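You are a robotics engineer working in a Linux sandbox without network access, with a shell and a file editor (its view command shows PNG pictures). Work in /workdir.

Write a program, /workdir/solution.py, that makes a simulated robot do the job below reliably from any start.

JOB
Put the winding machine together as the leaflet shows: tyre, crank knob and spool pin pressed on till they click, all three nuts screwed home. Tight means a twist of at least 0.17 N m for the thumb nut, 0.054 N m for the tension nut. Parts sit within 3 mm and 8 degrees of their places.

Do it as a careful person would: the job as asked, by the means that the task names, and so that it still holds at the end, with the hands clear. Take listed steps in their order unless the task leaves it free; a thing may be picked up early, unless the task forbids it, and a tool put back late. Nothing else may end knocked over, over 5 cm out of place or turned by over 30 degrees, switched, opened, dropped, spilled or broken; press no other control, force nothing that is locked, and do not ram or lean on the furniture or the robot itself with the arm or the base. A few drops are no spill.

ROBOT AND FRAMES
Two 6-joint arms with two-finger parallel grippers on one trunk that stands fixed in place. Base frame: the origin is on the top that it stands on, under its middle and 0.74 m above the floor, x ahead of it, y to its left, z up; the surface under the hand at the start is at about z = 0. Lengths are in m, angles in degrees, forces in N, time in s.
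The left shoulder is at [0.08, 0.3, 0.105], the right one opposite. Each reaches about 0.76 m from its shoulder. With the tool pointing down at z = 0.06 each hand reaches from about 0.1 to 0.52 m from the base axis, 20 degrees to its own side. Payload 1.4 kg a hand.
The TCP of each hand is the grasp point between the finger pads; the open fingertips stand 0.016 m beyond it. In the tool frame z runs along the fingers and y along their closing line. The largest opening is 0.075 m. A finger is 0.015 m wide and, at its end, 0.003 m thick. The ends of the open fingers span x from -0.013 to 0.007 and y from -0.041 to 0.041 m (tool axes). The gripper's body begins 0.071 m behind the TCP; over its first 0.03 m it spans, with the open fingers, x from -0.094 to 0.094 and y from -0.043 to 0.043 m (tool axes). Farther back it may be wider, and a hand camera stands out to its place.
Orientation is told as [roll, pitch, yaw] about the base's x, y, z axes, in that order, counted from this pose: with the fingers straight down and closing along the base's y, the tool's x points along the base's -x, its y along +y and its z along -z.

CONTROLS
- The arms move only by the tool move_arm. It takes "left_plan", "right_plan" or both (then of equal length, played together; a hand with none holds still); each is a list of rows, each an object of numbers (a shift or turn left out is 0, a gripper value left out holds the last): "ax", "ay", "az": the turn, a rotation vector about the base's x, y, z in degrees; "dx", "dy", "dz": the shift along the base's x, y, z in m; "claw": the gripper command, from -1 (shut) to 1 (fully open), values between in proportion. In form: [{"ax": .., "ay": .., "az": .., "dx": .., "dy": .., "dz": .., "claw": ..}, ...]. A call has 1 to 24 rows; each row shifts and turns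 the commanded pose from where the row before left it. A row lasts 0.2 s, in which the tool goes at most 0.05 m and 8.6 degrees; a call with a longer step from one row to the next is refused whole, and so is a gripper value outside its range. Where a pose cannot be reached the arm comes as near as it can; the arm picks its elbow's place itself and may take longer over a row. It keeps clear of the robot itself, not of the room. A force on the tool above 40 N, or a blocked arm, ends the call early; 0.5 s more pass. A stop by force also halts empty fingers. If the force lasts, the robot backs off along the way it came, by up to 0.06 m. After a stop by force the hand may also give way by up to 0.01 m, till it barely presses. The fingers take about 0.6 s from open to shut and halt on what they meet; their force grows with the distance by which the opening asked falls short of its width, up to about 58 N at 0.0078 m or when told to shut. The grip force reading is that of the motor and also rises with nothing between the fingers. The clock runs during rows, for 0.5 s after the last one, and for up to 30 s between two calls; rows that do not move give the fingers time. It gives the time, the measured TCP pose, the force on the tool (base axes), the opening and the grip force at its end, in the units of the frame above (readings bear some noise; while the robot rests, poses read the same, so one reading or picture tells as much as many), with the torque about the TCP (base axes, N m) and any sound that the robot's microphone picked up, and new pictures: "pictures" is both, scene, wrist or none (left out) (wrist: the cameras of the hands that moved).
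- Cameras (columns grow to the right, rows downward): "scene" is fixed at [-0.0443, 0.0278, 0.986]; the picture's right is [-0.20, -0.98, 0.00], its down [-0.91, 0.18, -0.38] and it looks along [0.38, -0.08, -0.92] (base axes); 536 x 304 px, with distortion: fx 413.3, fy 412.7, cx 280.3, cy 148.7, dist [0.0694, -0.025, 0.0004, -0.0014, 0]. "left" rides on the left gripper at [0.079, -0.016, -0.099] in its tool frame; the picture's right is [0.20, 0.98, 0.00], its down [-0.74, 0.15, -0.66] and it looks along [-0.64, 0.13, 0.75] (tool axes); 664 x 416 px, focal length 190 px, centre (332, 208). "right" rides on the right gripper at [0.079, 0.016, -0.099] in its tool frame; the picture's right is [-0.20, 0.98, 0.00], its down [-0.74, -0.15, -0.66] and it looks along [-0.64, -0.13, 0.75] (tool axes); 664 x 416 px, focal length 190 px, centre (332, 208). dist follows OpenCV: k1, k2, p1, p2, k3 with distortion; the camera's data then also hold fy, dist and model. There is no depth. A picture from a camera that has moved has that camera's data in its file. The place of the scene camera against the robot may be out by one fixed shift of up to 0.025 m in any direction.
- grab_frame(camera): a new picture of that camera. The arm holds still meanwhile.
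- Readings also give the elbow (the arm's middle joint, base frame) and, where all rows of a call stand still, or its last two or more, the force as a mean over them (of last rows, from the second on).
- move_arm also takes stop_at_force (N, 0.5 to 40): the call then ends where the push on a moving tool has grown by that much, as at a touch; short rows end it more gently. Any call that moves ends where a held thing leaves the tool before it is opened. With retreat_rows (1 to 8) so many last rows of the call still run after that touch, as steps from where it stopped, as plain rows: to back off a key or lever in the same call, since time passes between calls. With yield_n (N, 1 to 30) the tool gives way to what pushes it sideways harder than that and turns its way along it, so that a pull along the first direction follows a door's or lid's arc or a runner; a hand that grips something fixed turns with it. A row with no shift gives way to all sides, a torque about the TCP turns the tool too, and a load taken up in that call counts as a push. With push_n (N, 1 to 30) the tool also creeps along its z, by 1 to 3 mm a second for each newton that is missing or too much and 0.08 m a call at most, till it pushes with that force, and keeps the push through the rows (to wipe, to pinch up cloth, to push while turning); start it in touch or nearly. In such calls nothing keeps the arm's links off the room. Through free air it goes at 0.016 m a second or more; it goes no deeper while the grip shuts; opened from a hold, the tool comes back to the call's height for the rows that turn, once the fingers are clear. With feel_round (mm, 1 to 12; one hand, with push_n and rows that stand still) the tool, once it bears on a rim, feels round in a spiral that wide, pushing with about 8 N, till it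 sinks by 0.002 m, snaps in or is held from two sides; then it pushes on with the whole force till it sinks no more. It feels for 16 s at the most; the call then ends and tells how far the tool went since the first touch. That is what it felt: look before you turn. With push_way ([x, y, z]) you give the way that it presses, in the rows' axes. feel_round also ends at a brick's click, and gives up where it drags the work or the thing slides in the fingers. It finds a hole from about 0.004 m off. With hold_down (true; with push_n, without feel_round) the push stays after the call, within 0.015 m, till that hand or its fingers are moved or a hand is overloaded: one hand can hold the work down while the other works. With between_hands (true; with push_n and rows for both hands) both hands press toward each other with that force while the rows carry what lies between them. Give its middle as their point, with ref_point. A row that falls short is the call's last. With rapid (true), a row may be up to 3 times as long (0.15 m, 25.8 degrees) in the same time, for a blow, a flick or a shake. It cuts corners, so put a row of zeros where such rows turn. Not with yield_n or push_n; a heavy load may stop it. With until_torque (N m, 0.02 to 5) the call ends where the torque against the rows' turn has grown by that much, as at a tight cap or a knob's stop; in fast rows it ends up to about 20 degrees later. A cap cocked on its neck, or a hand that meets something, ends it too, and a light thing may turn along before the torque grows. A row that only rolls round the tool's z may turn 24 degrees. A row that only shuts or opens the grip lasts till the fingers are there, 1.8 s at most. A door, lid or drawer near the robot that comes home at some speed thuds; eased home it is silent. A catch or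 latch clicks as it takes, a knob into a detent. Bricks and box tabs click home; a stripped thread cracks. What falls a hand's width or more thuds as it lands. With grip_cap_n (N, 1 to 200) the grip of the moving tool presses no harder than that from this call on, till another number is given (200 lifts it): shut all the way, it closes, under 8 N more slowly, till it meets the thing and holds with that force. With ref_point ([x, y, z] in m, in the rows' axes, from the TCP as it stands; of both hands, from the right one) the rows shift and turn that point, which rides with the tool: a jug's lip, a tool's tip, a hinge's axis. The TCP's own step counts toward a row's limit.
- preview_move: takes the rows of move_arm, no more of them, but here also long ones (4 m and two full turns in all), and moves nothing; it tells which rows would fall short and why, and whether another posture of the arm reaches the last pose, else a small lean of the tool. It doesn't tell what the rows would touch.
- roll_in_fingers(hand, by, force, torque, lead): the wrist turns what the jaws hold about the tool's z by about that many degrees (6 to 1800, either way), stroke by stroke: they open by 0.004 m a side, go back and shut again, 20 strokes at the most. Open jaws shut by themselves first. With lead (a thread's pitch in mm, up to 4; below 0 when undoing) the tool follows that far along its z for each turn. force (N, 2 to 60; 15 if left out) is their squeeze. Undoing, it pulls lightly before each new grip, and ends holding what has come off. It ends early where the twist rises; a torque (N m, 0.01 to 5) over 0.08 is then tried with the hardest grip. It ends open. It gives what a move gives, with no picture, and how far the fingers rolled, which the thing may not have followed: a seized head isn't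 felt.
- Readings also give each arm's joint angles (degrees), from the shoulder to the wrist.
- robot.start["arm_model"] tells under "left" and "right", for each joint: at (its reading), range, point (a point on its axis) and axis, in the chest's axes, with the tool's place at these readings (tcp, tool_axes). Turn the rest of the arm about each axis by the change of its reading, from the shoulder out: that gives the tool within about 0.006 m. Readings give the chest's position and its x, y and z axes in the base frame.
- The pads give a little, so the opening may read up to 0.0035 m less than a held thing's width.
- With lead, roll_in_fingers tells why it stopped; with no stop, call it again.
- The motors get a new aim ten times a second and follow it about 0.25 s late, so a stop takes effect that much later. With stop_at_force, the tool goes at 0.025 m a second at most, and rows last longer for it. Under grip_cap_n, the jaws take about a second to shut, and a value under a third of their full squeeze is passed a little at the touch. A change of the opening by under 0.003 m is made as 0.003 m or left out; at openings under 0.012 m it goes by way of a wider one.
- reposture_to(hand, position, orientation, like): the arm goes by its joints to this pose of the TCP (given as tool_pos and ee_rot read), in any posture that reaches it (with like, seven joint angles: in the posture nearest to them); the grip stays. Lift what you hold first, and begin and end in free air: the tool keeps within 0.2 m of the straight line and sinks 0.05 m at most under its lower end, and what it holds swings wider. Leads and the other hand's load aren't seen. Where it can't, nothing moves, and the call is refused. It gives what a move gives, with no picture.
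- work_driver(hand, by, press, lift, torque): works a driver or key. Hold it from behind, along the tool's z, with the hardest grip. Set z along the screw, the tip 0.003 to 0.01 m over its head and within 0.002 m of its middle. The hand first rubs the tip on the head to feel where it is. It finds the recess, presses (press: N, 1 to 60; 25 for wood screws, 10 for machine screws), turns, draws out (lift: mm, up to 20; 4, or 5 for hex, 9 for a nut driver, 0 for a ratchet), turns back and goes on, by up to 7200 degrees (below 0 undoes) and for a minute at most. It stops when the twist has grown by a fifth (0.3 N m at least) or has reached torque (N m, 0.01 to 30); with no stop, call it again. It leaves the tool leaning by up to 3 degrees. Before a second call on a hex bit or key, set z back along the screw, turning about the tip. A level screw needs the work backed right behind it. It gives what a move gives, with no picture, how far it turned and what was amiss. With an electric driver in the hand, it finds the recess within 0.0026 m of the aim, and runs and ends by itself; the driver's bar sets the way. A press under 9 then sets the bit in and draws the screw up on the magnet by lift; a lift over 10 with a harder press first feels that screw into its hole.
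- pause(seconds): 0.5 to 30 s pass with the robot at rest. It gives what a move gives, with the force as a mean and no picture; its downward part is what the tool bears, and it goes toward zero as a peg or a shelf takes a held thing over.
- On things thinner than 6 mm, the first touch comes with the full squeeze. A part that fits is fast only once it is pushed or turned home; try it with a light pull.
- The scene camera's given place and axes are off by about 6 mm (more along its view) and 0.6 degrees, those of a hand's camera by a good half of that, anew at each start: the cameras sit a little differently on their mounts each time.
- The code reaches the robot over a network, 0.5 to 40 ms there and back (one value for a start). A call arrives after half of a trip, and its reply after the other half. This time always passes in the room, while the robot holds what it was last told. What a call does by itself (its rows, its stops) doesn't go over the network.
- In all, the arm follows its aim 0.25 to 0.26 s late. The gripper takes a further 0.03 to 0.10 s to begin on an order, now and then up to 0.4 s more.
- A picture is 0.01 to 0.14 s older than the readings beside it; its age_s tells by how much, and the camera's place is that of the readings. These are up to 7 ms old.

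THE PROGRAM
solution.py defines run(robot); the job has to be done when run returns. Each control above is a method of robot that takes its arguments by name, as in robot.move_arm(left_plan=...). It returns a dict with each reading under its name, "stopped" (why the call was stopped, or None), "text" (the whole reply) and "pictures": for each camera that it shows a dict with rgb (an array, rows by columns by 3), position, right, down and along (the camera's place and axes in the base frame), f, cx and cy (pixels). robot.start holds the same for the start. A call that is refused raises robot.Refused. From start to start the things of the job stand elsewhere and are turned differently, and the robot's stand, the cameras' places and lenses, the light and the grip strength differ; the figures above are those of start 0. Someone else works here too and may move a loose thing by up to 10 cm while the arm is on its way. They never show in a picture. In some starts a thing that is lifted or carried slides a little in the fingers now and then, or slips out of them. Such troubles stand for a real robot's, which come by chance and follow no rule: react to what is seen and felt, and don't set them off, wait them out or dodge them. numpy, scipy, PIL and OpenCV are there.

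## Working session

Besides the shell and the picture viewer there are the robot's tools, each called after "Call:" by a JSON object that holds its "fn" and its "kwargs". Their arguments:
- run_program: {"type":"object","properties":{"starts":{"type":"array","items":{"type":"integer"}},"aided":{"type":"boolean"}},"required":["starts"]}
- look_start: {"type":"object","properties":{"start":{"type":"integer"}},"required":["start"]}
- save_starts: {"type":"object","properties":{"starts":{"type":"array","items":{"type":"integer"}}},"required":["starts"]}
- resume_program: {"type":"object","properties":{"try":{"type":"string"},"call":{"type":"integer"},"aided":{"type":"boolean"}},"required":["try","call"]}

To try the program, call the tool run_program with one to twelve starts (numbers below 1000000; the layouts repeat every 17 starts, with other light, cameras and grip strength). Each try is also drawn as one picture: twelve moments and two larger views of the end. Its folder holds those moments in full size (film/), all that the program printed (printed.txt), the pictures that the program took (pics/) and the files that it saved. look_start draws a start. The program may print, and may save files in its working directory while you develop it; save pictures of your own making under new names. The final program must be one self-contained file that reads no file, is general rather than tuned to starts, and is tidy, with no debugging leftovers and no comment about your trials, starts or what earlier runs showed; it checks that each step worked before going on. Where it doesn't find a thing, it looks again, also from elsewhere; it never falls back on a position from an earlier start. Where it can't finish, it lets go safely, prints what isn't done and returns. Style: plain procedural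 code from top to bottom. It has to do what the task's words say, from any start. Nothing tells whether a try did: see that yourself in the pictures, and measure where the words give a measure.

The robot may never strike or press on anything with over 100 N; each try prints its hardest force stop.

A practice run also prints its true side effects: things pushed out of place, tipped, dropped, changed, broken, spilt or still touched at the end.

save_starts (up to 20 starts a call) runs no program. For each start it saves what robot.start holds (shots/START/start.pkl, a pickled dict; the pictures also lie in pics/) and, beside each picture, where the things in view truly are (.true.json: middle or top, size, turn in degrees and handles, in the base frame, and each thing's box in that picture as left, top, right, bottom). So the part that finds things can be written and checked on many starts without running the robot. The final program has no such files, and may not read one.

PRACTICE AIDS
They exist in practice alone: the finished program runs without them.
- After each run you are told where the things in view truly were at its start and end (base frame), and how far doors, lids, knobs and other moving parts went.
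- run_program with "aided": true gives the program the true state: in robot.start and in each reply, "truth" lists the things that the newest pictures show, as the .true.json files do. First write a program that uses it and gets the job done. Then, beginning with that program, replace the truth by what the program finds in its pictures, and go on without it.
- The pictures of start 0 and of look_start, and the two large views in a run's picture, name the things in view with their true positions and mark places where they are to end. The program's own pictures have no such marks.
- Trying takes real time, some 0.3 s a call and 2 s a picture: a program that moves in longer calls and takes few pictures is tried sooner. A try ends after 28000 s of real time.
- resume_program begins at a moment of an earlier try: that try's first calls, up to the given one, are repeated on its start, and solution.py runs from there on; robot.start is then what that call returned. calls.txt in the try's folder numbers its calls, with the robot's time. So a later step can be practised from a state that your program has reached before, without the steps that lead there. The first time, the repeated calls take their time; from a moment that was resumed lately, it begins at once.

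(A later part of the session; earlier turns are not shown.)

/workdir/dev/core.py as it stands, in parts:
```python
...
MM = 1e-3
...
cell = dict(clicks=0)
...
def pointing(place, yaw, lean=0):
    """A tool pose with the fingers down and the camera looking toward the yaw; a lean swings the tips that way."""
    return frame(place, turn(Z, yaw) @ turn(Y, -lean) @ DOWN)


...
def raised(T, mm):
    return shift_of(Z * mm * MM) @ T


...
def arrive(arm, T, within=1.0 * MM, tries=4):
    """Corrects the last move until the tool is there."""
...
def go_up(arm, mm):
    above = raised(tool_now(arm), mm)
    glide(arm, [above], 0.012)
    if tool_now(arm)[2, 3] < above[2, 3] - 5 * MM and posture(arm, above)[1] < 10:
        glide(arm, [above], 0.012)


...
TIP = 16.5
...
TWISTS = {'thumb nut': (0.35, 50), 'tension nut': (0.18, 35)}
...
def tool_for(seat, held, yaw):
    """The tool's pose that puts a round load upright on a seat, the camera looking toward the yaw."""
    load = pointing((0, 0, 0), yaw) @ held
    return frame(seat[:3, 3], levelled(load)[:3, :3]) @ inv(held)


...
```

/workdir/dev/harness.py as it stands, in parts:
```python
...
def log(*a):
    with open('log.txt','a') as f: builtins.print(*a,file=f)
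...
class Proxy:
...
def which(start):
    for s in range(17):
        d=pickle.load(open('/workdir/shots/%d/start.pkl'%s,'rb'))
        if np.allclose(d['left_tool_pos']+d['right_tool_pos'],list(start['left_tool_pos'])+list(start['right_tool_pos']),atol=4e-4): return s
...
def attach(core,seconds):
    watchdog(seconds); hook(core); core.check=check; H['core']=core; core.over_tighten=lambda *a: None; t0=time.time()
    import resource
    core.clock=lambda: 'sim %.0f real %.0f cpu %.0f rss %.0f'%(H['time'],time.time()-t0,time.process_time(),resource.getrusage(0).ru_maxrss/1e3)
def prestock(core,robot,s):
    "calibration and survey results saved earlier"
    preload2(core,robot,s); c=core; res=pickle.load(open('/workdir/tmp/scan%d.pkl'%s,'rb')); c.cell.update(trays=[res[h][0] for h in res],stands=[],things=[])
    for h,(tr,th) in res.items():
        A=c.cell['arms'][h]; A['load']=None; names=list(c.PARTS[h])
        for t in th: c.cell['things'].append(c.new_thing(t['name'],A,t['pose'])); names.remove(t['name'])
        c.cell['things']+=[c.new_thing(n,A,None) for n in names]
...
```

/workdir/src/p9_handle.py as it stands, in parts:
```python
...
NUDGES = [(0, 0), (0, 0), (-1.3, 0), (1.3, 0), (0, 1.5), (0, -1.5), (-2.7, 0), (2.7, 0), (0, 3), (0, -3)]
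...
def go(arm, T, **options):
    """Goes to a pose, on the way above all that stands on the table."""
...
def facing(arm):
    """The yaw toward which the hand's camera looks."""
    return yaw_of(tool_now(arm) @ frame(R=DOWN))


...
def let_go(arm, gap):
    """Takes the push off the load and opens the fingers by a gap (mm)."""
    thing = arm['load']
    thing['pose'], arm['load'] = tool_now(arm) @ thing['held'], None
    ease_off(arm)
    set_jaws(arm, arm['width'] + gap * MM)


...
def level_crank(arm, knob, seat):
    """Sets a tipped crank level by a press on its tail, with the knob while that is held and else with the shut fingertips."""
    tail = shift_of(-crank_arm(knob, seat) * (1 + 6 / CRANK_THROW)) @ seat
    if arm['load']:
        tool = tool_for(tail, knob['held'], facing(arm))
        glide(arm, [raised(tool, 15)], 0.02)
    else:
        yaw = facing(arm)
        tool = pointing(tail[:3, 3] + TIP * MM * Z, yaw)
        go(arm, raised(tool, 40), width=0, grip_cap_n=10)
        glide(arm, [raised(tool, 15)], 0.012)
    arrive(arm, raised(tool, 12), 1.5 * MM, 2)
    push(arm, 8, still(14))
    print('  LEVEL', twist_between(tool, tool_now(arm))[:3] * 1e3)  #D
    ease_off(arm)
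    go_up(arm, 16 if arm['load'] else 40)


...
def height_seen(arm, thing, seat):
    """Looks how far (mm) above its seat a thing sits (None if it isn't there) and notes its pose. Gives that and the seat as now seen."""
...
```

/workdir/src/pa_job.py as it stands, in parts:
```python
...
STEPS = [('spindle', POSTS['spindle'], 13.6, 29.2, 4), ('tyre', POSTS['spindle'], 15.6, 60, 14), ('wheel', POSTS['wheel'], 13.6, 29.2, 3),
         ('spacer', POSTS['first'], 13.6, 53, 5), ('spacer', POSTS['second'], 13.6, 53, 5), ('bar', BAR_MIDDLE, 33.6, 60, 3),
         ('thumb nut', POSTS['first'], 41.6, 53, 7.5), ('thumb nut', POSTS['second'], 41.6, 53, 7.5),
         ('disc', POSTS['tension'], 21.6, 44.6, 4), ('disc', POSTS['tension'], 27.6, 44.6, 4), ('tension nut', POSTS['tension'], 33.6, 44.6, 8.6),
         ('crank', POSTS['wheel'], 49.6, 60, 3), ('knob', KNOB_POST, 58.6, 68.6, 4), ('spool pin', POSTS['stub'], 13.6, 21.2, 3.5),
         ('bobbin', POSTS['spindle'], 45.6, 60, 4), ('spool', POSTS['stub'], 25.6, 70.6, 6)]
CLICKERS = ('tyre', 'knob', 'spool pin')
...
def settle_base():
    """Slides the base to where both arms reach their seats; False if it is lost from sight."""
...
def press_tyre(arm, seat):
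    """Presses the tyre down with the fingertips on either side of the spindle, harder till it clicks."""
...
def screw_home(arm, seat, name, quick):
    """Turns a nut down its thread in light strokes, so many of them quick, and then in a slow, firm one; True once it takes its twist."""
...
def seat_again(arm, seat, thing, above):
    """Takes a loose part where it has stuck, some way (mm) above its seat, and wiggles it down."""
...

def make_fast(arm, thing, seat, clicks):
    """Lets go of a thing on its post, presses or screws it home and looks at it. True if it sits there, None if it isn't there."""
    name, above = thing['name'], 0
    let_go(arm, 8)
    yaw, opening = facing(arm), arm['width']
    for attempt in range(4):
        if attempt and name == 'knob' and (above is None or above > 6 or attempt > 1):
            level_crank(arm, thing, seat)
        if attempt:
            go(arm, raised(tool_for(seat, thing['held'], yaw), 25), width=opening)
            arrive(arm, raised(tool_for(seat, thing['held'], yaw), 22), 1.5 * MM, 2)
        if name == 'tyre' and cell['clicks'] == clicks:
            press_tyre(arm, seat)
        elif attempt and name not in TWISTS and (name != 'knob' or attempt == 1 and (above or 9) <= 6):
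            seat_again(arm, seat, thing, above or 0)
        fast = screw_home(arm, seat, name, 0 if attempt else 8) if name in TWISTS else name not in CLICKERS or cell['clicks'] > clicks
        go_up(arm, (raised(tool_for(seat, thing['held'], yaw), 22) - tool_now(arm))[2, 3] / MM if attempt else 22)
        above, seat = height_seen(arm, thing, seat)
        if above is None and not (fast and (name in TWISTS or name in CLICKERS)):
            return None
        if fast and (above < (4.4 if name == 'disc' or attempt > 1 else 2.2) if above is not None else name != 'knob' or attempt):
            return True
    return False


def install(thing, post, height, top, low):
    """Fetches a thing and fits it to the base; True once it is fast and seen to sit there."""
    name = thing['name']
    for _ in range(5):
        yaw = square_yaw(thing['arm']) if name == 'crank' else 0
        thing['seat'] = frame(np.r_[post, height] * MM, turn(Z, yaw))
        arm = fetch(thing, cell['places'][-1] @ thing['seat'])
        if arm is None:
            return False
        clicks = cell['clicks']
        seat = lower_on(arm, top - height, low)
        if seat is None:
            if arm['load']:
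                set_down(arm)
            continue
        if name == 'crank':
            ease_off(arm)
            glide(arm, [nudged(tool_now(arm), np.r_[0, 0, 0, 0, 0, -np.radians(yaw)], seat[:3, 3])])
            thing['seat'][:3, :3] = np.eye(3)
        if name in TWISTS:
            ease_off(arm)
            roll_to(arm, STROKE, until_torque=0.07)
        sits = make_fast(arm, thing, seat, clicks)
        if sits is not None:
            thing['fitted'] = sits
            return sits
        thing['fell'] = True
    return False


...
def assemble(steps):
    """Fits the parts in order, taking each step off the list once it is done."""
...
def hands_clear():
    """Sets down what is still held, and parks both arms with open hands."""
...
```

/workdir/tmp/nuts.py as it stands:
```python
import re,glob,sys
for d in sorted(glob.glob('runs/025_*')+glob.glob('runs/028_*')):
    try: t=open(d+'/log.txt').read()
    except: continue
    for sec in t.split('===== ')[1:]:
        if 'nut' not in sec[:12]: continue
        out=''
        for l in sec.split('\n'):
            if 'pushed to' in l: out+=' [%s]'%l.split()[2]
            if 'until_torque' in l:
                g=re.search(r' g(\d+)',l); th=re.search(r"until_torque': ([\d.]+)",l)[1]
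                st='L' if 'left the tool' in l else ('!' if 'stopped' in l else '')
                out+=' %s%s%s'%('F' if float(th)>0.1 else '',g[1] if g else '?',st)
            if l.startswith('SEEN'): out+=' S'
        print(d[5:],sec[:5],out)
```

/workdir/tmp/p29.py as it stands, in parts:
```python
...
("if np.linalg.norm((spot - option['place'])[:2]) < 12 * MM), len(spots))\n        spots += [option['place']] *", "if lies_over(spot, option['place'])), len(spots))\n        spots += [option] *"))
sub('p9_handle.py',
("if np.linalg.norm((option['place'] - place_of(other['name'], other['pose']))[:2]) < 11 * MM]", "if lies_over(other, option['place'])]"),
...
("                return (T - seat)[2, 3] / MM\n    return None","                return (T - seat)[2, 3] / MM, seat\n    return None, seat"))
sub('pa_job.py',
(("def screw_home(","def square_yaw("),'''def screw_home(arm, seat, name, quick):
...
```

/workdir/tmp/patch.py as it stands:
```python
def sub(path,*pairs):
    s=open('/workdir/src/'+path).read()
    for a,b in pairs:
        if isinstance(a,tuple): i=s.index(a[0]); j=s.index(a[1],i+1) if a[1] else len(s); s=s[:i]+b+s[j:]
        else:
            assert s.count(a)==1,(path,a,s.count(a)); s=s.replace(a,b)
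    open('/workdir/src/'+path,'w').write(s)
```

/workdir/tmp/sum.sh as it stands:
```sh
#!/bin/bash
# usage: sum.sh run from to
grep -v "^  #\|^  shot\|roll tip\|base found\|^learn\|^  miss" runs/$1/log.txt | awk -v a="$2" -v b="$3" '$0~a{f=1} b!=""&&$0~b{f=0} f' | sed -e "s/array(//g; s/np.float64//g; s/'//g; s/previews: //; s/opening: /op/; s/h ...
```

```bash
cd /workdir; cat > tmp/p30.py <<'E'
import sys; sys.path.insert(0,'tmp')
from patch import sub
sub('p9_handle.py',
("    go_up(arm, 16 if arm['load'] else 40)\n","    go_up(arm, 16)\n"),
("        yaw = facing(arm)\n        tool = pointing(tail[:3, 3] + TIP * MM * Z, yaw)\n","        tool = pointing(tail[:3, 3] + TIP * MM * Z, facing(arm))\n"))
sub('pa_job.py',
(("def make_fast(","def install("),'''def make_fast(arm, thing, seat, clicks):
    """Lets go of a thing on its post, presses or screws it home and looks at it. True if it sits there, None if it isn't there."""
    name, above = thing['name'], 0
    let_go(arm, 8)
    yaw, opening = facing(arm), arm['width']
    for attempt in range(4):
        if attempt and name == 'knob':
            level_crank(arm, thing, seat)
        elif attempt:
            over = raised(tool_for(seat, thing['held'], yaw), 22)
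            go(arm, over, width=opening)
            arrive(arm, over, 1.5 * MM, 2)
        if name == 'tyre' and cell['clicks'] == clicks:
            press_tyre(arm, seat)
        elif attempt and name not in TWISTS and name != 'knob':
            seat_again(arm, seat, thing, above)
        fast = screw_home(arm, seat, name, 0 if attempt else 8) if name in TWISTS else name not in CLICKERS or cell['clicks'] > clicks
        go_up(arm, 22)
        above, seat = height_seen(arm, thing, seat)
        if above is None:
            if not fast or name not in (*TWISTS, *CLICKERS):
                return None
            if name != 'knob' or attempt:
                return True
        elif fast and above < (4.4 if name == 'disc' or attempt > 1 else 2.2):
            return True
    return False


'''))
E
python tmp/p30.py; python dev/build.py; cat > solution.py <<'E'
import sys; sys.path.insert(0,'/workdir/dev')
from harness import *
import core
attach(core,420)
from core import *
def run(robot):
    s=which(robot.start); robot=Proxy(robot); prestock(core,robot,s); cv2.setNumThreads(1)
    try:
        settle_base()
        if s==9:
            steps=[x for x in STEPS if x[0] in('spacer','bar','thumb nut','disc','tension nut')]; steps.pop(4)
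            assemble(steps)
            t=[t for t in cell['things'] if t['name']=='tension nut'][0]
        else:
            steps=[x for x in STEPS if x[0] in('wheel','spacer','bar','crank')]
            assemble(steps)
            real=core.level_crank; n=[0]
            def lv(arm,k,seat):
                n[0]+=1
                if n[0]>=3 or not arm['load']: real(arm,k,seat)
            core.level_crank=lv
            core.NUDGES[:0]=[(3.5,0),(0,3.5),(3.5,0)] if s==0 else [(0,-3.5),(-3.5,0),(0,3.5)]
            hs=core.height_seen; m=[0]
            def h2(arm,t,seat):
                a,st=hs(arm,t,seat); m[0]+=1
                return (5 if m[0]==1 else a),st
            core.height_seen=h2
            assemble([x for x in STEPS if x[0]=='knob'])
        hands_clear()
    except Exception:
        log(traceback.format_exc())
    log('END',core.clock())
E
grep -n "^import\|^from\|^def log\|^def hook" dev/harness.py; python -c "
import solution"
```

```text
1:import os; os.environ['OMP_NUM_THREADS']=os.environ['OPENBLAS_NUM_THREADS']='1'
2:import builtins,pickle,time,numpy as np,cv2,traceback,sys
6:def log(*a):
35:def hook(core):
```

Call:
{"fn": "run_program", "kwargs": {"starts": [0,6,9], "aided": true}}

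```text
start 0: the program did not end by itself; ended at 428 s after 356 calls; force stops 0; side effects: none; picture: runs/029_start0/film.png
truly, at the start (base frame, m): winding machine base middle [0.291, 0.002, 0.027], turned 171.0 degrees; winder spindle middle [0.354, 0.2, 0.029], turned -93.0 degrees; drive wheel middle [0.383, -0.184, 0.029], turned -102.0 degrees; spacer middle [0.492, -0.346, 0.008], turned 81.0 degrees; spacer middle [0.401, -0.282, 0.016], turned -31.0 degrees; bearing bar middle [0.449, -0.255, 0.017], turned -102.0 degrees; crank arm middle [0.305, -0.165, 0.016], turned -102.0 degrees; steel bobbin middle [0.165, 0.195, 0.006], turned -102.0 degrees; tension disc middle [0.36, 0.324, 0.016], turned -93.0 degrees; tension disc middle [0.357, 0.262, 0.016], turned -93.0 degrees; winder spool middle [0.404, 0.332, 0.028], turned 17.0 degrees; rubber tyre middle [0.29, 0.225, 0.011], turned -76.0 degrees; thumb nut middle [0.313, -0.301, 0.013], turned 9.0 degrees; thumb nut middle [0.342, -0.263, 0.013], turned 164.0 degrees; crank knob middle [0.159, 0.249, 0.008], turned 117.0 degrees; tension nut middle [0.403, 0.208, 0.013], turned -9.0 degrees
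truly, at the end (base frame, m): winding machine base middle [0.251, 0.006, 0.027], turned 168.0 degrees; winder spindle middle [0.354, 0.2, 0.029], turned -93.0 degrees; drive wheel middle [0.231, 0.034, 0.037], turned -18.0 degrees; spacer middle [0.326, 0.013, 0.024], turned 17.0 degrees; bearing bar middle [0.252, 0.029, 0.038], turned 168.0 degrees; tension disc middle [0.36, 0.324, 0.016], turned -93.0 degrees; tension disc middle [0.357, 0.262, 0.016], turned -93.0 degrees; winder spool middle [0.404, 0.332, 0.028], turned 17.0 degrees; rubber tyre middle [0.29, 0.225, 0.011], turned -76.0 degrees; thumb nut middle [0.313, -0.301, 0.013], turned 9.0 degrees; thumb nut middle [0.342, -0.263, 0.013], turned 164.0 degrees; tension nut middle [0.402, 0.208, 0.013], turned -9.0 degrees; spool pin middle [0.425, 0.254, 0.013], turned 61.0 degrees; wheel tray middle [0.366, -0.237, 0.007], turned -102.0 degrees; spindle tray middle [0.357, 0.262, 0.009], turned -93.0 degrees

start 6: the program did not end by itself; ended at 371 s after 329 calls; force stops 0; side effects: wind knob is still touched; picture: runs/029_start6/film.png
truly, at the start (base frame, m): winding machine base middle [0.389, 0.024, 0.027], turned 16.0 degrees; winder spindle middle [0.365, 0.186, 0.029], turned -88.0 degrees; drive wheel middle [0.321, -0.214, 0.029], turned -85.0 degrees; spacer middle [0.233, -0.201, 0.016], turned -23.0 degrees; spacer middle [0.364, -0.123, 0.01], turned -156.0 degrees; bearing bar middle [0.406, -0.263, 0.017], turned -85.0 degrees; crank arm middle [0.35, -0.334, 0.016], turned 30.0 degrees; steel bobbin middle [0.275, 0.24, 0.012], turned 71.0 degrees; tension disc middle [0.361, 0.31, 0.016], turned -88.0 degrees; tension disc middle [0.363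, 0.248, 0.016], turned -88.0 degrees; winder spool middle [0.439, 0.313, 0.028], turned -88.0 degrees; rubber tyre middle [0.151, 0.247, 0.005], turned -173.0 degrees; thumb nut middle [0.474, -0.283, 0.007], turned -81.0 degrees; thumb nut middle [0.255, -0.331, 0.013], turned -50.0 degrees; crank knob middle [0.163, 0.32, 0.008], turned -168.0 degrees; tension nut middle [0.271, 0.172, 0.013], turned 61.0 degrees
truly, at the end (base frame, m): winding machine base middle [0.234, 0.023, 0.027], turned -49.0 degrees; winder spindle middle [0.367, 0.186, 0.029], turned -89.0 degrees; drive wheel middle [0.234, -0.011, 0.037], turned -46.0 degrees; bearing bar middle [0.221, 0.006, 0.038], turned -49.0 degrees; crank arm middle [0.238, 0.053, 0.022], turned -11.0 degrees; tension disc middle [0.365, 0.31, 0.016], turned -89.0 degrees; tension disc middle [0.366, 0.248, 0.016], turned -89.0 degrees; winder spool middle [0.443, 0.312, 0.028], turned -89.0 degrees; thumb nut middle [0.474, -0.283, 0.007], turned -81.0 degrees; thumb nut middle [0.255, -0.331, 0.013], turned -50.0 degrees; crank knob middle [0.253, -0.037, 0.085], turned 135.0 degrees; spool pin middle [0.45, 0.208, 0.013], turned 88.0 degrees; wheel tray middle [0.321, -0.27, 0.007], turned -85.0 degrees; spindle tray middle [0.366, 0.248, 0.009], turned -89.0 degrees; winder leaflet middle [0.623, -0.029, 0.133], turned -91.0 degrees

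start 9: the program did not end by itself; ended at 381 s after 298 calls; force stops 0; side effects: wind tension is still touched; picture: runs/029_start9/film.png
truly, at the start (base frame, m): winding machine base middle [0.299, 0.013, 0.027], turned 150.0 degrees; winder spindle middle [0.361, 0.185, 0.029], turned -87.0 degrees; drive wheel middle [0.337, -0.168, 0.029], turned 55.0 degrees; spacer middle [0.322, -0.259, 0.016], turned -5.0 degrees; spacer middle [0.386, -0.278, 0.016], turned 104.0 degrees; bearing bar middle [0.432, -0.231, 0.017], turned -86.0 degrees; crank arm middle [0.248, -0.209, 0.016], turned -58.0 degrees; steel bobbin middle [0.139, 0.244, 0.006], turned -136.0 degrees; tension disc middle [0.355, 0.309, 0.016], turned -87.0 degrees; tension disc middle [0.358, 0.247, 0.016], turned -87.0 degrees; winder spool middle [0.454, 0.324, 0.028], turned 118.0 degrees; rubber tyre middle [0.136, 0.199, 0.005], turned 87.0 degrees; thumb nut middle [0.284, -0.262, 0.013], turned -86.0 degrees; thumb nut middle [0.294, -0.309, 0.013], turned -33.0 degrees; crank knob middle [0.172, 0.31, 0.008], turned 136.0 degrees; tension nut middle [0.266, 0.159, 0.013], turned 24.0 degrees
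truly, at the end (base frame, m): winding machine base middle [0.26, 0.003, 0.027], turned 159.0 degrees; winder spindle middle [0.361, 0.185, 0.029], turned -87.0 degrees; drive wheel middle [0.337, -0.168, 0.029], turned 55.0 degrees; bearing bar middle [0.263, 0.026, 0.038], turned 159.0 degrees; crank arm middle [0.248, -0.209, 0.016], turned -58.0 degrees; tension disc middle [0.289, -0.049, 0.025], turned -144.0 degrees; tension disc middle [0.289, -0.048, 0.031], turned -137.0 degrees; winder spool middle [0.454, 0.324, 0.028], turned 118.0 degrees; thumb nut middle [0.335, -0.002, 0.049], turned -78.0 degrees; thumb nut middle [0.294, -0.309, 0.013], turned -33.0 degrees; crank knob middle [0.172, 0.31, 0.008], turned 136.0 degrees; tension nut middle [0.289, -0.048, 0.046], turned 124.0 degrees; spool pin middle [0.427, 0.244, 0.013], turned -41.0 degrees; wheel tray middle [0.347, -0.237, 0.007], turned -86.0 degrees; spindle tray middle [0.358, 0.247, 0.009], turned -87.0 degrees; winder leaflet middle [0.624, -0.011, 0.133], turned -88.0 degrees
```

```bash
cd /workdir; tmp/sum.sh 029_start0 "===== crank" "WATCHDOG" 170 | grep -v "ahead\|HELD"; grep ===== runs/029_start0/log.txt; echo; tmp/sum.sh 029_start6 "===== crank" "WATCHDOG" 170 | grep -v "ahead\|HELD"; sed -i 's/025_/029_/; s/028_\*/030_*/' tmp/nuts.py; python tmp/nuts.py; grep "until_torque" runs/029_start9/log.txt | cut -c1-200 | sed -n '8,15p;20,30p'
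```

```text
===== crank sim 204 real 188 cpu 7 rss 158
SQUARE -39 0.60 0.17 true [ 25. -22.] y138 t0 z[14, 60]
LOOK crank [(0.67, [ 298.4, -171.8, 15.2]), 0)] true [ 297. -171. 16.] t0
PICK crank merit 0.62 [0.3 0.2 0.4] {cost: 0.2, d1.0, lean: 0.0, op33.2, merit: 4.5, room: 4.5, aside: 0.0, less: 0.0, hv27.5, rise: -0.2, elbow: 121.7, 1.0} yaw 76
TRY crank (0, 0) start [-0.6 -0. 0.7 0.3 -0.2 -0. ]
 first push to -0.7
 pushed to -0.7 (want < 3.0 of 10.4) [-0.4 0.2 -0.7 0.9 -0.6 -0.1]
SEEN crank merit 0.65 [ 0.8 -0.4 -2. ] true [ 39. -23.] y-2 t1 z[50, 69]
===== knob sim 240 real 218 cpu 8 rss 158
LOOK knob [(0.43, [164.6, 245.8, 8.2]), 89), (0.43, [164.6, 245.8, 8.2]), 89)] true [165. 247. 8.] t89
PICK knob merit 0.30 [-0.3 -0.2 -0.9] {cost: 2.4, d0.0, lean: 50.0, op30.6, merit: 4.5, room: 4.5, aside: 0.0, less: 0.0, hv26.5, rise: -0.2, elbow: 32.8, 1.0} yaw 18
NOT PICKED knob False
LOOK knob [(0.26, [166.2, 248.7, 10.6]), 88), (0.26, [166.4, 249.2, 10.2]), 88)] true [165. 247. 8.] t89
NOT PICKED knob True
LOOK knob [(0.37, [164.1, 246.2, 8.1]), 89), (0.36, [165.1, 244.8, 8.4]), 89)] true [165. 247. 8.] t89
PICK knob merit 0.19 [-0.6 -0.2 -1.1] {cost: 2.4, d0.0, lean: 50.0, op30.6, merit: 4.5, room: 4.5, aside: 0.0, less: 0.0, hv26.5, rise: -0.2, elbow: 33.7, 1.0} yaw 17
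NOT PICKED knob False
LOOK knob [(0.21, [165.9, 249.7, 9. ]), 86), (0.21, [165.9, 249.8, 8.9]), 86)] true [165. 247. 8.] t89
SEEK knob (70, 90) [(0.32, [163., 246., 8.])), (0.28, [510., -21., 8.])), (0.23, [299., -91., 11.])), (0.23, [347., -76., 8.]))] true [165. 247. 8.] t89
LOOK knob [(0.25, [166. , 247.5, 11.6]), 88), (0.25, [166.1, 247.9, 11.3]), 87)] true [165. 247. 8.] t89
LOOK knob [(0.19, [504.4, -47. , 10.5]), 74), (0.17, [505.5, -19. , 10.9]), 70)] true [165. 247. 8.] t89
LOOK knob [(0.22, [311.3, -98.4, 8.4]), 89), (0.18, [301.9, -97.5, 8.4]), 89)] true [165. 247. 8.] t89
SEEK knob (70, 90) [(0.18, [515., 111., 8.])), (0.16, [514., 62., 8.])), (0.13, [ 501., -204., 11.])), (0.12, [ 504., -189., 8.]))] true [165. 247. 8.] t89
LOOK knob [(0.1, [514.9, 135.2, 11.1]), 70), (0.1, [516.9, 110. , 8.3]), 89)] true [165. 247. 8.] t89
LOOK knob [(0.13, [511.4, 32.9, 10.8]), 72), (0.12, [513.2, 77.4, 10.8]), 74)] true [165. 247. 8.] t89
===== wheel sim 46 real 35 cpu 4 rss 143
===== spacer sim 79 real 62 cpu 4 rss 156
===== spacer sim 108 real 99 cpu 5 rss 156
===== bar sim 172 real 159 cpu 7 rss 158
===== crank sim 204 real 188 cpu 7 rss 158
===== knob sim 240 real 218 cpu 8 rss 158

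===== crank sim 191 real 181 cpu 7 rss 159
SQUARE 12 0.55 0.03 true [ 26. -22.] y9 t0 z[14, 60]
LOOK crank [(0.64, [ 345.2, -329.8, 14.9]), 0)] true [ 340. -330. 16.] t0
PICK crank merit 0.58 [-0.2 -1.4 -0.7] {cost: 0.1, d1.0, lean: 0.0, op33.2, merit: 4.5, room: 4.5, aside: 0.0, less: 0.0, hv27.5, rise: -0.5, elbow: 104.8, 1.0} yaw 30
TRY crank (0, 0) start [ 0.3 -0.4 -0.9 0.2 -0.3 0.1]
 first push to -0.8
 pushed to -0.8 (want < 3.0 of 10.4) [ 0.4 0.2 -0.8 0.8 -0.5 0.1]
SEEN crank merit 0.57 [ 0.8 0. -1.6] true [ 39. -21.] y3 t3 z[49, 70]
===== knob sim 222 real 210 cpu 8 rss 159
LOOK knob [(0.16, [501.9, 48.4, 8.3]), 89), (0.16, [498.5, 72.5, 10.8]), 71)] true [148. 322. 8.] t89
SEEK knob (70, 90) [(0.46, [147., 321., 8.])), (0.23, [500., -49., 8.])), (0.17, [100., 314., 9.])), (0.16, [500., -66., 8.]))] true [148. 322. 8.] t89
LOOK knob [(0.48, [147.2, 322.1, 8.7]), 89), (0.48, [147.2, 322.1, 8.7]), 89)] true [148. 322. 8.] t89
PICK knob merit 0.38 [-0.6 -0.4 0.3] {cost: 4.1, d0.0, lean: 60.0, op30.6, merit: 3.1, room: 4.5, aside: 0.0, less: 3.5, hv25.6, rise: 0.4, elbow: -10.3, 3.0} yaw -81
REST ([287., 300., 7.]), (12.00), [-0.7, -0. , -0.7]))
LOOK knob [(0.55, [294. , 297.6, 21.6]), 0), (0.48, [293.5, 296. , 23.7]), 0)] true [295. 298. 20.] t0
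PICK knob merit 0.41 [ 0.4 -0.3 0.1] {cost: 0.0, d1.0, lean: 0.0, op30.6, merit: 4.5, room: 4.5, aside: 0.0, less: 0.0, hv23.9, rise: 2.1, elbow: 72.3, 1.0} yaw 0
 crank merit 0.66 found 0.72 yaw 2.7 [ 54.8 -20.3 65.6] true [ 39. -21.] y3 t3 z[49, 70]
TRY knob (0, -3.5) start [ 0.2 -0. -0.8 0.6 0.2 0.1]
 first push to 4.9
 PRESS 19 22 0 [ -3.6 1.9 -8.4 -15.7 -9.3 0.7]
 PRESS 19 30 0 [ -7.3 6.9 -10.9 -14.8 -8.8 0.9]
 PRESS 22 30 0 [ -8.6 6.9 -9.2 -16.9 -10.1 1.6]
 PRESS 0 None 0 [-0.9 2.9 0.3 0.8 0.3 0.3]
 pushed to 0.3 (want < 4.0 of 10.0) [ 1. 0.7 0.3 0.7 -0.1 0.3]
 crank merit 0.24 found 0.31 yaw 2.8 [ 54.8 -20.4 64.6] true [41. -8.] y-113 t90 z[42, 87]
TRY knob (-3.5, 0) start [ 0.2 -0.7 -0. 0.4 0.3 0. ]
 first push to -13.9
 pushed to -13.9 (want < 4.0 of 10.0) [ 0.5 0.1 -13.8 0.4 0.2 0.1]
 crank merit 0.31 found 0.36 yaw 1.3 [ 54.9 -21.2 63.4] true [41. -8.] y-114 t90 z[42, 87]
TRY knob (0, 3.5) start [ 0.1 -0.1 0.6 -0.1 -0. -0.1]
 first push to -14.4
 pushed to -14.4 (want < 4.0 of 10.0) [ 0.1 0.1 -14.4 -0.1 -0. -0. ]
 LEVEL [-0.5 -0. 2.7]
029_start9 thumb  [5.3] 21 16 8 11 11 14 13 14 8 16 16 16! F47! S
029_start9 tensi  [3.4] 22
  #158 t214.5 r  n9 d[0. 0. 0.] {'until_torque': 0.07}-> p[333.6   1.6  69.4] F[4 3 1] T[0.01, -0.2, 0.07] w23.8 g14  
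  #161 t221.0 r  n9 d[0. 0. 0.] {'until_torque': 0.07}-> p[333.5   1.8  69.3] F[5 3 2] T[-0.08, -0.1, 0.09] w24.1 g8  
  #164 t229.6 r  n16 d[0. 0. 0.] {'until_torque': 0.07}-> p[334.1   1.3  69.5] F[ 0 -1  0] T[0.0, -0.21, 0.09] w24.1 g16  
  #167 t237.2 r  n16 d[0. 0. 0.] {'until_torque': 0.07}-> p[333.3   1.6  69.9] F[5 4 2] T[-0.03, -0.05, 0.09] w23.8 g16  
  #170 t242.6 r  n16 d[0. 0. 0.] {'until_torque': 0.07}-> p[334.5   4.2  70.2] F[2 4 2] T[0.0, -0.06, -0.13] w23.8 g16 stopped in row 3 (right hand): the torque grew by the amount asked; the commanded
  #174 t250.2 r  n24 d[0. 0. 0.] {'until_torque': 0.35}-> p[333.8   4.5  70.2] F[0 0 0] T[-0.03, 0.03, -0.04] w23.5 g47 stopped in row 8 (right hand): the torque grew by the amount asked; the commande
  #271 t371.5 l  n5 d[0. 0. 0.] {'until_torque': 0.07}-> p[286.5 -57.6  62.7] F[ 2 -6  5] T[0.13, 0.18, 0.09] w20.7 g22  
```

```bash
cd /workdir; awk '/===== knob/{f=1} f' runs/029_start0/log.txt | grep -v "ahead" | cut -c1-170 | head -56; grep -h "PRESS \(19\|22\) \(22\|30\)" runs/025*/log.txt runs/028*/log.txt | sed -E 's/([0-9]\.[0-9])[0-9]+/\1/g; s/  */ /g' | tr '\n' ';'; grep -n "^ON_STANDS" src/*
```

```text
===== knob sim 240 real 218 cpu 8 rss 158
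  #195 t243.5 r  n15 d[  55.6 -423.4   68.2] -> p[ 281.4 -375.2  161.2] F[3 0 2] T[-0.05, -0.06, -0.05] w25.9 g0  
  #196 t247.7 l  n18 d[ -37.6 -149.7  -87.7] c60 -> p[218.6 226.8  76. ] F[ 1 -2  3] T[0.03, 0.09, 0.05] w59.6 g0  
  shot 44 l
  #198 t252.2 l  n19 d[-3.9 -2.9 -3.1] -> p[216.4 224.3  71.9] F[ 0 -1 -1] T[-0.01, -0.06, -0.03] w59.6 g0  
  shot 45 l
LOOK knob [(0.43, array([164.6, 245.8,   8.2]), 89), (0.43, array([164.6, 245.8,   8.2]), 89)] true [165. 247.   8.] t89
  #200 t255.4 l  n11 d[-45.3  28.7 -21.3] c45 -> p[170.9 253.8  51.4] F[1 0 2] T[0.04, 0.1, 0.06] w44.6 g0  
  shot 46 l
PICK knob merit 0.30 [-0.3 -0.2 -0.9] {'cost': 2.4, 'direct': 0.0, 'lean': 50.0, 'opening': 30.6, 'merit': 4.5, 'room': 4.5, 'aside': 0.0, 'less': 0.0, 'hover': 26.5, 'ri
  #202 t256.7 l  n1 d[ 0.1 -1.3 -6.8] c31 -> p[169.8 252.8  43.9] F[1 0 1] T[0.03, -0.02, -0.02] w30.6 g0  
  #203 t257.7 l  n2 d[  0.2  -0.7 -16.3] -> p[170.3 252.1  31.2] F[2 0 6] T[0.44, -0.94, -0.08] w30.6 g0  
  #204 t258.4 l  n1 d[-0.3 -0.  -7.6] -> p[170.3 252.3  31.1] F[ 1  1 11] T[0.57, -1.17, -0.09] w30.6 g0  
  #205 t259.2 l  n1 d[-0.3 -0.2 -7.5] -> p[170.4 252.3  30.9] F[ 1  0 17] T[0.87, -1.83, -0.15] w30.6 g0  
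  #206 t259.9 l  n1 d[-0.4 -0.1 -7.3] -> p[170.2 252.4  30.7] F[ 2  1 22] T[0.95, -2.56, -0.06] w30.6 g0  
  miss [0.  0.2 7. ]
  #207 t260.7 l  n1 d[0. 0. 0.] c31 -> p[169.8 252.2  30.8] F[ 2  1 22] T[0.98, -2.54, -0.05] w30.6 g0  
  #208 t261.6 l  n2 d[ 0.3  0.1 17.9] -> p[170.5 252.3  31.7] F[4 1 8] T[0.4, -0.74, -0.05] w30.6 g0  
  #209 t262.4 l  n1 d[0.1 0.  6.3] -> p[170.7 251.8  31.9] F[4 0 2] T[0.15, -0.16, -0.02] w30.6 g0  
  #210 t263.6 l  n3 d[ 0.5  0.1 24.8] -> p[168.4 251.8  52. ] F[ 0  0 -1] T[0.05, -0.09, -0.01] w30.6 g0  
  #211 t264.3 l  n1 d[3.2 0.2 5. ] -> p[172.3 251.7  57.2] F[-2  0 -1] T[0.0, -0.03, 0.0] w30.6 g0  
NOT PICKED knob False
  #212 t267.1 l  n11 d[-10.6 233.5 105.3] -> p[161.  482.4 163.1] F[ 0 -4 -4] T[0.05, -0.04, 0.1] w30.6 g0  
  #213 t272.3 r  n23 d[-140.5  598.3  -66.6] c60 -> p[139.5 224.1  98.1] F[0 0 1] T[-0.05, 0.01, 0.0] w59.9 g0  
  shot 47 r
  #215 t274.3 r  n7 d[ 2.4  0.2 -4.7] -> p[142.  223.9  88.2] F[2 4 0] T[-0.08, -0.05, 0.0] w59.9 g0  
  shot 48 r
LOOK knob [(0.26, array([166.2, 248.7,  10.6]), 88), (0.26, array([166.4, 249.2,  10.2]), 88)] true [165. 247.   8.] t89
NOT PICKED knob True
  #217 t281.4 r  n24 d[ 139. -599.   73.] -> p[ 281.8 -373.9  163. ] F[-1  1 -1] T[0.02, -0.07, 0.03] w59.9 g0  
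  #218 t284.0 l  n10 d[  54.9 -254.   -89.6] c60 -> p[218.1 230.2  76.1] F[3 1 2] T[0.0, 0.06, -0.08] w59.6 g0  
  shot 49 l
  #220 t288.4 l  n19 d[ 1.8  0.8 -2.7] -> p[220.7 230.6  71.6] F[ 2 -1  2] T[-0.05, -0.01, 0.07] w59.6 g0  
  shot 50 l
LOOK knob [(0.37, array([164.1, 246.2,   8.1]), 89), (0.36, array([165.1, 244.8,   8.4]), 89)] true [165. 247.   8.] t89
  #222 t293.7 l  n21 d[-50.1  22.  -20.6] c45 -> p[168.9 253.   52.4] F[1 1 2] T[-0.02, 0.09, -0.03] w44.6 g0  
  shot 51 l
PICK knob merit 0.19 [-0.6 -0.2 -1.1] {'cost': 2.4, 'direct': 0.0, 'lean': 50.0, 'opening': 30.6, 'merit': 4.5, 'room': 4.5, 'aside': 0.0, 'less': 0.0, 'hover': 26.5, 'ri
  #224 t295.1 l  n1 d[ 1.2 -0.3 -7.8] c31 -> p[170.4 253.1  44.1] F[0 0 1] T[-0.03, 0.01, -0.04] w30.6 g0  
  #225 t296.0 l  n2 d[ -0.7  -0.4 -16.5] -> p[169.6 252.8  29.4] F[-2  2  3] T[0.14, -0.39, -0.17] w30.6 g0  
  #226 t296.8 l  n1 d[-0.5 -0.  -5.9] -> p[169.5 252.9  29.1] F[4 0 8] T[0.43, -0.89, -0.1] w30.6 g0  
  #227 t297.5 l  n1 d[-0.3 -0.1 -5.5] -> p[169.6 253.   28.9] F[ 2  0 12] T[0.62, -1.34, -0.02] w30.6 g0  
  #228 t298.3 l  n1 d[-0.4 -0.2 -5.3] -> p[169.5 253.1  28.9] F[ 2  1 16] T[0.69, -1.88, -0.08] w30.6 g0  
  miss [0.2 0.2 5.3]
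  #229 t299.0 l  n1 d[0. 0. 0.] c31 -> p[169.4 253.1  28.9] F[ 3  1 17] T[0.74, -1.87, -0.1] w30.6 g0  
  #230 t300.0 l  n2 d[ 0.2  0.1 13.3] -> p[169.5 253.   29.3] F[3 0 3] T[0.27, -0.5, -0.08] w30.6 g0  
  #231 t300.7 l  n1 d[0.  0.  2.5] -> p[169.6 253.5  29.3] F[2 1 2] T[0.15, -0.21, -0.01] w30.6 g0  
  #232 t301.5 l  n1 d[0. 0. 2.] -> p[169.4 253.   29.3] F[2 1 0] T[0.03, -0.05, -0.03] w30.6 g0  
  #233 t302.6 l  n3 d[ 0.5  0.1 24.8] -> p[168.4 252.6  50.7] F[ 0  0 -1] T[0.0, -0.05, -0.02] w30.6 g0  
NOT PICKED knob False
  #234 t305.5 l  n11 d[ -6.8 232.7 111.7] -> p[162.2 484.  162.7] F[1 2 1] T[-0.08, 0.0, -0.02] w30.6 g0  
  #235 t310.7 r  n23 d[-141.2  597.8  -67.7] c60 -> p[138.  223.5  99. ] F[0 2 2] T[-0.07, 0.01, 0.01] w59.9 g0  
  shot 52 r
  #237 t312.7 r  n7 d[ 3.4  1.2 -5.6] -> p[143.  224.   90.4] F[-1 -4 -1] T[0.06, -0.07, 0.03] w59.9 g0  
  shot 53 r
LOOK knob [(0.21, array([165.9, 249.7,   9. ]), 86), (0.21, array([165.9, 249.8,   8.9]), 86)] true [165. 247.   8.] t89
 PRESS 19 22 1 [ 2.8 -0.1 -0.2 -1.1 -1.1 -0.5]; PRESS 19 22 1 [ 2.4 0.8 -1. -0.3 -0.9 -0.5]; PRESS 19 22 0 [-5.1 1.5 -0.1 -8. -6.7 1.6]; PRESS 19 30 1 [-6.2 1.4 -3.8 -8.1 -7.9 1.5]; PRESS 19 22 1 [-7.3 1.9 0.4 -5. -4.2 1.5]; PRESS 19 22 1 [ -6.7 -0.1 -2. -17.6 -7.1 2.7]; PRESS 19 22 0 [ -4.7 7.3 8.2 -12.5 -4.8 0.4]; PRESS 19 30 1 [ -3.4 4.3 -1.5 -14.4 -5.5 0.3]; PRESS 19 22 1 [ -4. 1. -2.8 -15.1 -9.3 1.4]; PRESS 19 22 0 [-2.7 2.5 10.6 -3.2 -1.4 0.4]; PRESS 19 30 0 [ 0.7 -2.6 4.4 -6.7 -3.3 0.4]; PRESS 22 30 0 [ 0.1 -3.8 -5.7 -7.8 -3.7 0.5]; PRESS 19 22 1 [-4.2 3.8 0.5 -3.2 -1.1 0.1]; PRESS 19 22 1 [ 2. -0.1 -0.8 -1.7 -0.4 -0.6]; PRESS 19 22 1 [ 0.6 -2.2 -2.4 -13.3 -5.4 -0.1]; PRESS 19 22 1 [ 1.7 0.6 0. -0.2 -0.7 -0.3]; PRESS 19 22 0 [ 5.7 -3.8 0.6 -1.3 -1.7 -0.4]; PRESS 19 30 0 [ 6.3 -2.8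 -4.6 -1.3 -1.4 -1.6]; PRESS 22 30 0 [ 6.7 -4.6 -4.9 -0.9 -1.5 -1.2]; PRESS 19 22 1 [ 2.8 -1.4 -4.4 -0.5 -0.9 -0. ]; PRESS 19 22 1 [ 1.7 0.3 2.2 -1. -0.7 -0.7]; PRESS 19 22 1 [-4.8 0.4 -1.9 -8.7 -7.4 1.4]; PRESS 19 22 1 [ -0.7 2.9 -1.1 -13.9 -4.8 -0.2]; PRESS 19 22 1 [ 2.3 0.7 -0.8 -1.1 -0.6 -0.7]; PRESS 19 22 0 [ 0.4 -2.8 2.9 -11.6 -4.5 -0.3]; PRESS 19 30 1 [ -1.7 2.9 -5.6 -12.2 -4.8 -0.3]; PRESS 19 22 1 [-4.5 2.2 0.6 -5.8 -4.7 0.7]; PRESS 19 22 1 [ 2.1 0.3 -0.4 -1.1 -0.7 -0.5]; PRESS 19 22 1 [ -5.8 -3.6 -1.1 -15.7 -7.3 2.9];src/p7_find.py:4:ON_STANDS = ('bar', 'disc')
```

```bash
cd /workdir; sed -n 19,150p src/p8_plan.py; grep -A1 "LOOK knob" runs/025_start0/log.txt | head -3 | cut -c1-100;  grep "PICK knob" runs/025_start0/log.txt | cut -c1-260
```

```text
def placed(*but):
    return [thing for thing in cell['things'] if thing['pose'] is not None and not any(thing is other for other in but)]


def solids(*but):
    """All that is known to stand on the table, as (body, pose)."""
    return [(BASE, cell['places'][-1])] + cell['trays'] + cell['stands'] + [(BODIES[thing['name']], thing['pose']) for thing in placed(*but)]


def outline_points(bodies):
    return np.vstack([carry(T, body['edges'][:, :3]) for body, T in bodies])


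def clutter(place, *but):
    """Points on and under all that stands near a place."""
    points = outline_points(solids(*but) + [(ARM_FOOT, frame((arm['points'][0] + arm['errors'][:3]) * [1, 1, 0])) for arm in cell['arms'].values()])
    points = points[np.linalg.norm((points - place)[:, :2], axis=1) < 0.22]
    points = (points[:, None] - np.arange(0, 0.09, 0.005)[:, None] * Z).reshape(-1, 3)
    points = points[points[:, 2] > 2 * MM]
    return points[np.unique(np.round(points / (2 * MM)).astype(int) @ [1, 2000, 4000000], return_index=True)[1]]


def finger_points(tool, width):
    return np.vstack([carry(tool, (FINGER_CORNERS + Y * width / 2) * [1, side, 1]) for side in (1, -1)])


def in_bounds(tool, width):
    """Whether the hand stays above the floor, off the robot's pole and, where it is low, close to the trays."""
    tips, corners = finger_points(tool, width), carry(tool, HAND_CORNERS)
    if (tips[:, 2] - floor_at(tips)).min() < 0 or (corners[:, 2] - floor_at(corners)).min() < 5 * MM:
        return False
    rims = outline_points(cell['trays'])
    beyond = corners[:, 0] - 0.4 * corners[:, 2] > rims[:, 0].max() + 0.035
    aside = (corners[:, 2] < 0.12) & ((corners[:, 1] > rims[:, 1].max() + 0.085) | (corners[:, 1] < rims[:, 1].min() - 0.15))
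    return not (beyond | aside | (np.hypot(*corners[:, :2].T) < 0.06)).any()


def clearance(cloud, tool, width, opening):
    """How far (mm) the hand stays from the points while its fingers go between a width and an opening."""
    local = carry(inv(tool), cloud)
    high = local[local[:, 2] < -60 * MM]
    gap = abs(local[:, 1])
    local[:, 1] = np.where(gap < width / 2 + 1.5 * MM, gap - width / 2, np.maximum(1.5 * MM, gap - opening / 2))
    near = local[(local[:, 2] < 22 * MM) & (local[:, 1] < 30 * MM) & (abs(local[:, 0] + 25 * MM) < 40 * MM)]
    return -max(depth_in(FINGERS[1], near).max(initial=-1), depth_in(HAND, high).max(initial=-1) + 4 * MM) / MM


def with_level_y(T):
    """The pose of a round part, spun about its axis so that its y is level."""
    return frame(T[:3, 3], turn(Z, np.degrees(np.arctan2(T[1, 2], T[0, 2]))) @ turn(Y, tilt_of(T)))


def grasps(arm, thing):
    """All the ways to hold a thing with the fingers more or less down, the cheapest first."""
    name, T = thing['name'], thing['pose']
    poses = [T] + [T @ frame(2 * middle_of(BODIES[name]), turn(Y, 180))] * int(name in REVERSIBLE and tilt_of(T) > 45)
    grips = ['shaft'] if name == 'spool pin' and tilt_of(T) > 30 else [name] + ['crank pin'] * (name == 'crank')
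    grips += [name + ' ends'] * int(name in ('knob', 'spacer') and tilt_of(T) > 60)
    ahead, ways = bearing_from(arm, T[:3, 3]), []
    for grip, pose in product(grips, poses if name in KEYED else map(with_level_y, poses)):
        _, height, bite, _ = GRIPS[grip]
        point, endwise = np.array([CRANK_THROW * (grip == 'crank pin'), 0, height]) * MM, grip.endswith('ends')
        for spin, lean in product(range(0, 360, 180 if grip in KEYED else 15), (-90, 90) if endwise else range(-180, 180, 5)):
            spun = pose @ frame(R=turn(Z, spin))
            R = spun[:3, :3] @ turn(Y, -lean) @ turn(Z, 90 * endwise) @ DOWN
            slant, sideways = np.degrees(np.arccos(np.clip(-R[2, 2], -1, 1))), abs(np.degrees(np.arcsin(np.clip(R[2, 1], -1, 1))))
            roll = wrapped(np.degrees(np.arctan2(-R[0, 1], R[1, 1])) - ahead)
            if slant < 47 and sideways < 35 and abs(roll) < 135:
                direct = lean == 0 and grip == name and tilt_of(pose) < 10
                cost = np.interp(abs(lean), (45, 55, 60, 65), (0, 0.5, 1.1, 2 + 2 * thing['rests']))
                cost += 1.5 * (not direct) + slant / 80 + sideways / 20 + abs(roll) / 300
                ways.append(dict(cost=cost, grip=grip, point=point, direct=direct, pose=pose if name in KEYED else spun, lean=lean,
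                                 tool=frame(carry(pose, point), R) @ frame((0, 0, (bite - TIP) * MM))))
    return sorted(ways, key=lambda way: way['cost'])


def roomiest(way, cloud, rise, least):
    """A grasp with the opening, depth and place on the pads that give the fingers most room; None if its merit is under the least."""
    (width, _, bite, _), best = GRIPS[way['grip']], None
    for aside, less in product((0, 4, 7), (0, 1, 2.2, 3.5)):
        tool, cost = way['tool'] @ frame(np.array([aside, 0, -less]) * MM), 0.4 * less + (2.5 + aside / 5) * (aside > 0)
        on_pads = bite - less + 4 * abs(tool[2, 0]) > 2.2 and aside < 3.3 + 0.88 * (bite - less)
        if 4.5 - cost > least and on_pads and in_bounds(raised(tool, -rise / MM), (width + 8) * MM):
            room, gap = max((min(clearance(cloud, tool, width * MM, (width + 2 * gap) * MM), gap / 2 + 1), gap) for gap in (3, 4.5, 7))
            merit = room - cost - 3 * (room < 0.5) - 3 * (room < -0.6)
            if merit > least and room > -2.5:
                best, least = dict(way, tool=tool, opening=(width + 2 * gap) * MM, direct=way['direct'] and not aside, merit=merit, room=room), merit
                best.update(aside=aside, less=less)  #D
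            if room < -8:
                break
    return best


def plan_grasp(arm, thing, seat, worst=-np.inf):
    """The best way to take a thing, and whether it can go from there straight to its seat; None if there is no way."""
    name = thing['name']
    points = outline_points([(BODIES[name], thing['pose'])])
    above = over_floor(name, thing['pose'])
    rise = np.clip(above - 7 * MM * (name in ON_STANDS and above > 3.5 * MM), -4 * MM, 4 * MM)
    around, best, most, previews = clutter(points.mean(0), thing) + rise * Z, None, worst, 0
    for way in grasps(arm, thing):
        tool, width = way['tool'], GRIPS[way['grip']][0] * MM
        if 4.5 - way['cost'] <= most or previews > 30:
            break
        if not in_bounds(raised(tool, 3.5 - rise / MM), width + 8 * MM):
            continue
        q, short = posture(arm, tool)
        failures = sum(np.linalg.norm(twist_between(tool, other) * [1, 1, 1, 0.04, 0.04, 0.04]) < 0.016 for other in thing['shunned'])
        penalty = way['cost'] + 2 * failures + max(0, 28 - elbow_room(arm, q)) / 5
        if short > 1.5 or elbow_room(arm, q) < -12:
            continue
        way = roomiest(way, np.vstack([around, points[abs(carry(inv(tool), points)[:, 1]) > width / 2 + 1.5 * MM]]), rise, most + penalty)
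        if way is None:
            continue
        tool, merit, previews = way['tool'], way['merit'] - penalty, previews + 1
        way['hover'] = np.clip((points[:, 2].max() - finger_points(tool, width)[:, 2].min()) / MM + 10, 20, 45)
        if reachable(arm, tool, way['hover']):
            if way['direct'] and name in KEYED:
                way['direct'] = all(reachable(arm, raised(T @ inv(way['pose']) @ tool, 25)) for T in (seat, frame(seat[:3, 3], cell['places'][-1][:3, :3])))
                merit -= 1.45 * (not way['direct'])
            if merit > most:
                best, most = way, merit
                best.update(rise=rise, elbow=elbow_room(arm, q), previews=previews)  #D
    return best


def free_spots(arm, owner):
    """Places within easy reach of a part's own arm with room round them, the best for the arm that holds it first."""
    rims = outline_points(cell['trays'])
    spots = np.array([polar(owner, bearing, radius, 0) for bearing in range(-60, 31, 3) for radius in np.arange(0.23, 0.38, 0.015)])
    spots = spots[(spots[:, 1] < rims[:, 1].max()) & (spots[:, 1] > rims[:, 1].min()) & (floor_at(spots) < DECK * MM)]
LOOK knob [(0.44, array([163.9, 246.1,   8.2]), 89), (0.44, array([163.8, 246.1,   8.2]), 89)] true 
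  #687 t990.0 l  n21 d[-47.6  26.  -21.4] c45 -> p[171.4 252.9  51.8] F[0 1 1] T[-0.03, 0.05, -0.05]
--
PICK knob merit 0.31 [-2.2 -1.5 -0.5] {'cost': 2.4, 'direct': 0.0, 'lean': 50.0, 'opening': 30.6, 'hover': 26.5, 'room': 4.5, 'rise': -0.1, 'elbow': 34.2, 'previews': 1.0} yaw 19
PICK knob merit 0.27 [-0.4 -0.4 -0.4] {'cost': 2.6, 'direct': 0.0, 'lean': 55.0, 'opening': 30.6, 'hover': 26.4, 'room': 4.5, 'rise': -0.1, 'elbow': 28.6, 'previews': 2.0} yaw 20
PICK knob merit 0.35 [-0.1 -0.5 -0.4] {'cost': 0.0, 'direct': 1.0, 'lean': 0.0, 'opening': 30.6, 'hover': 23.9, 'room': 4.5, 'rise': 1.6, 'elbow': 82.4, 'previews': 1.0} yaw -15
```

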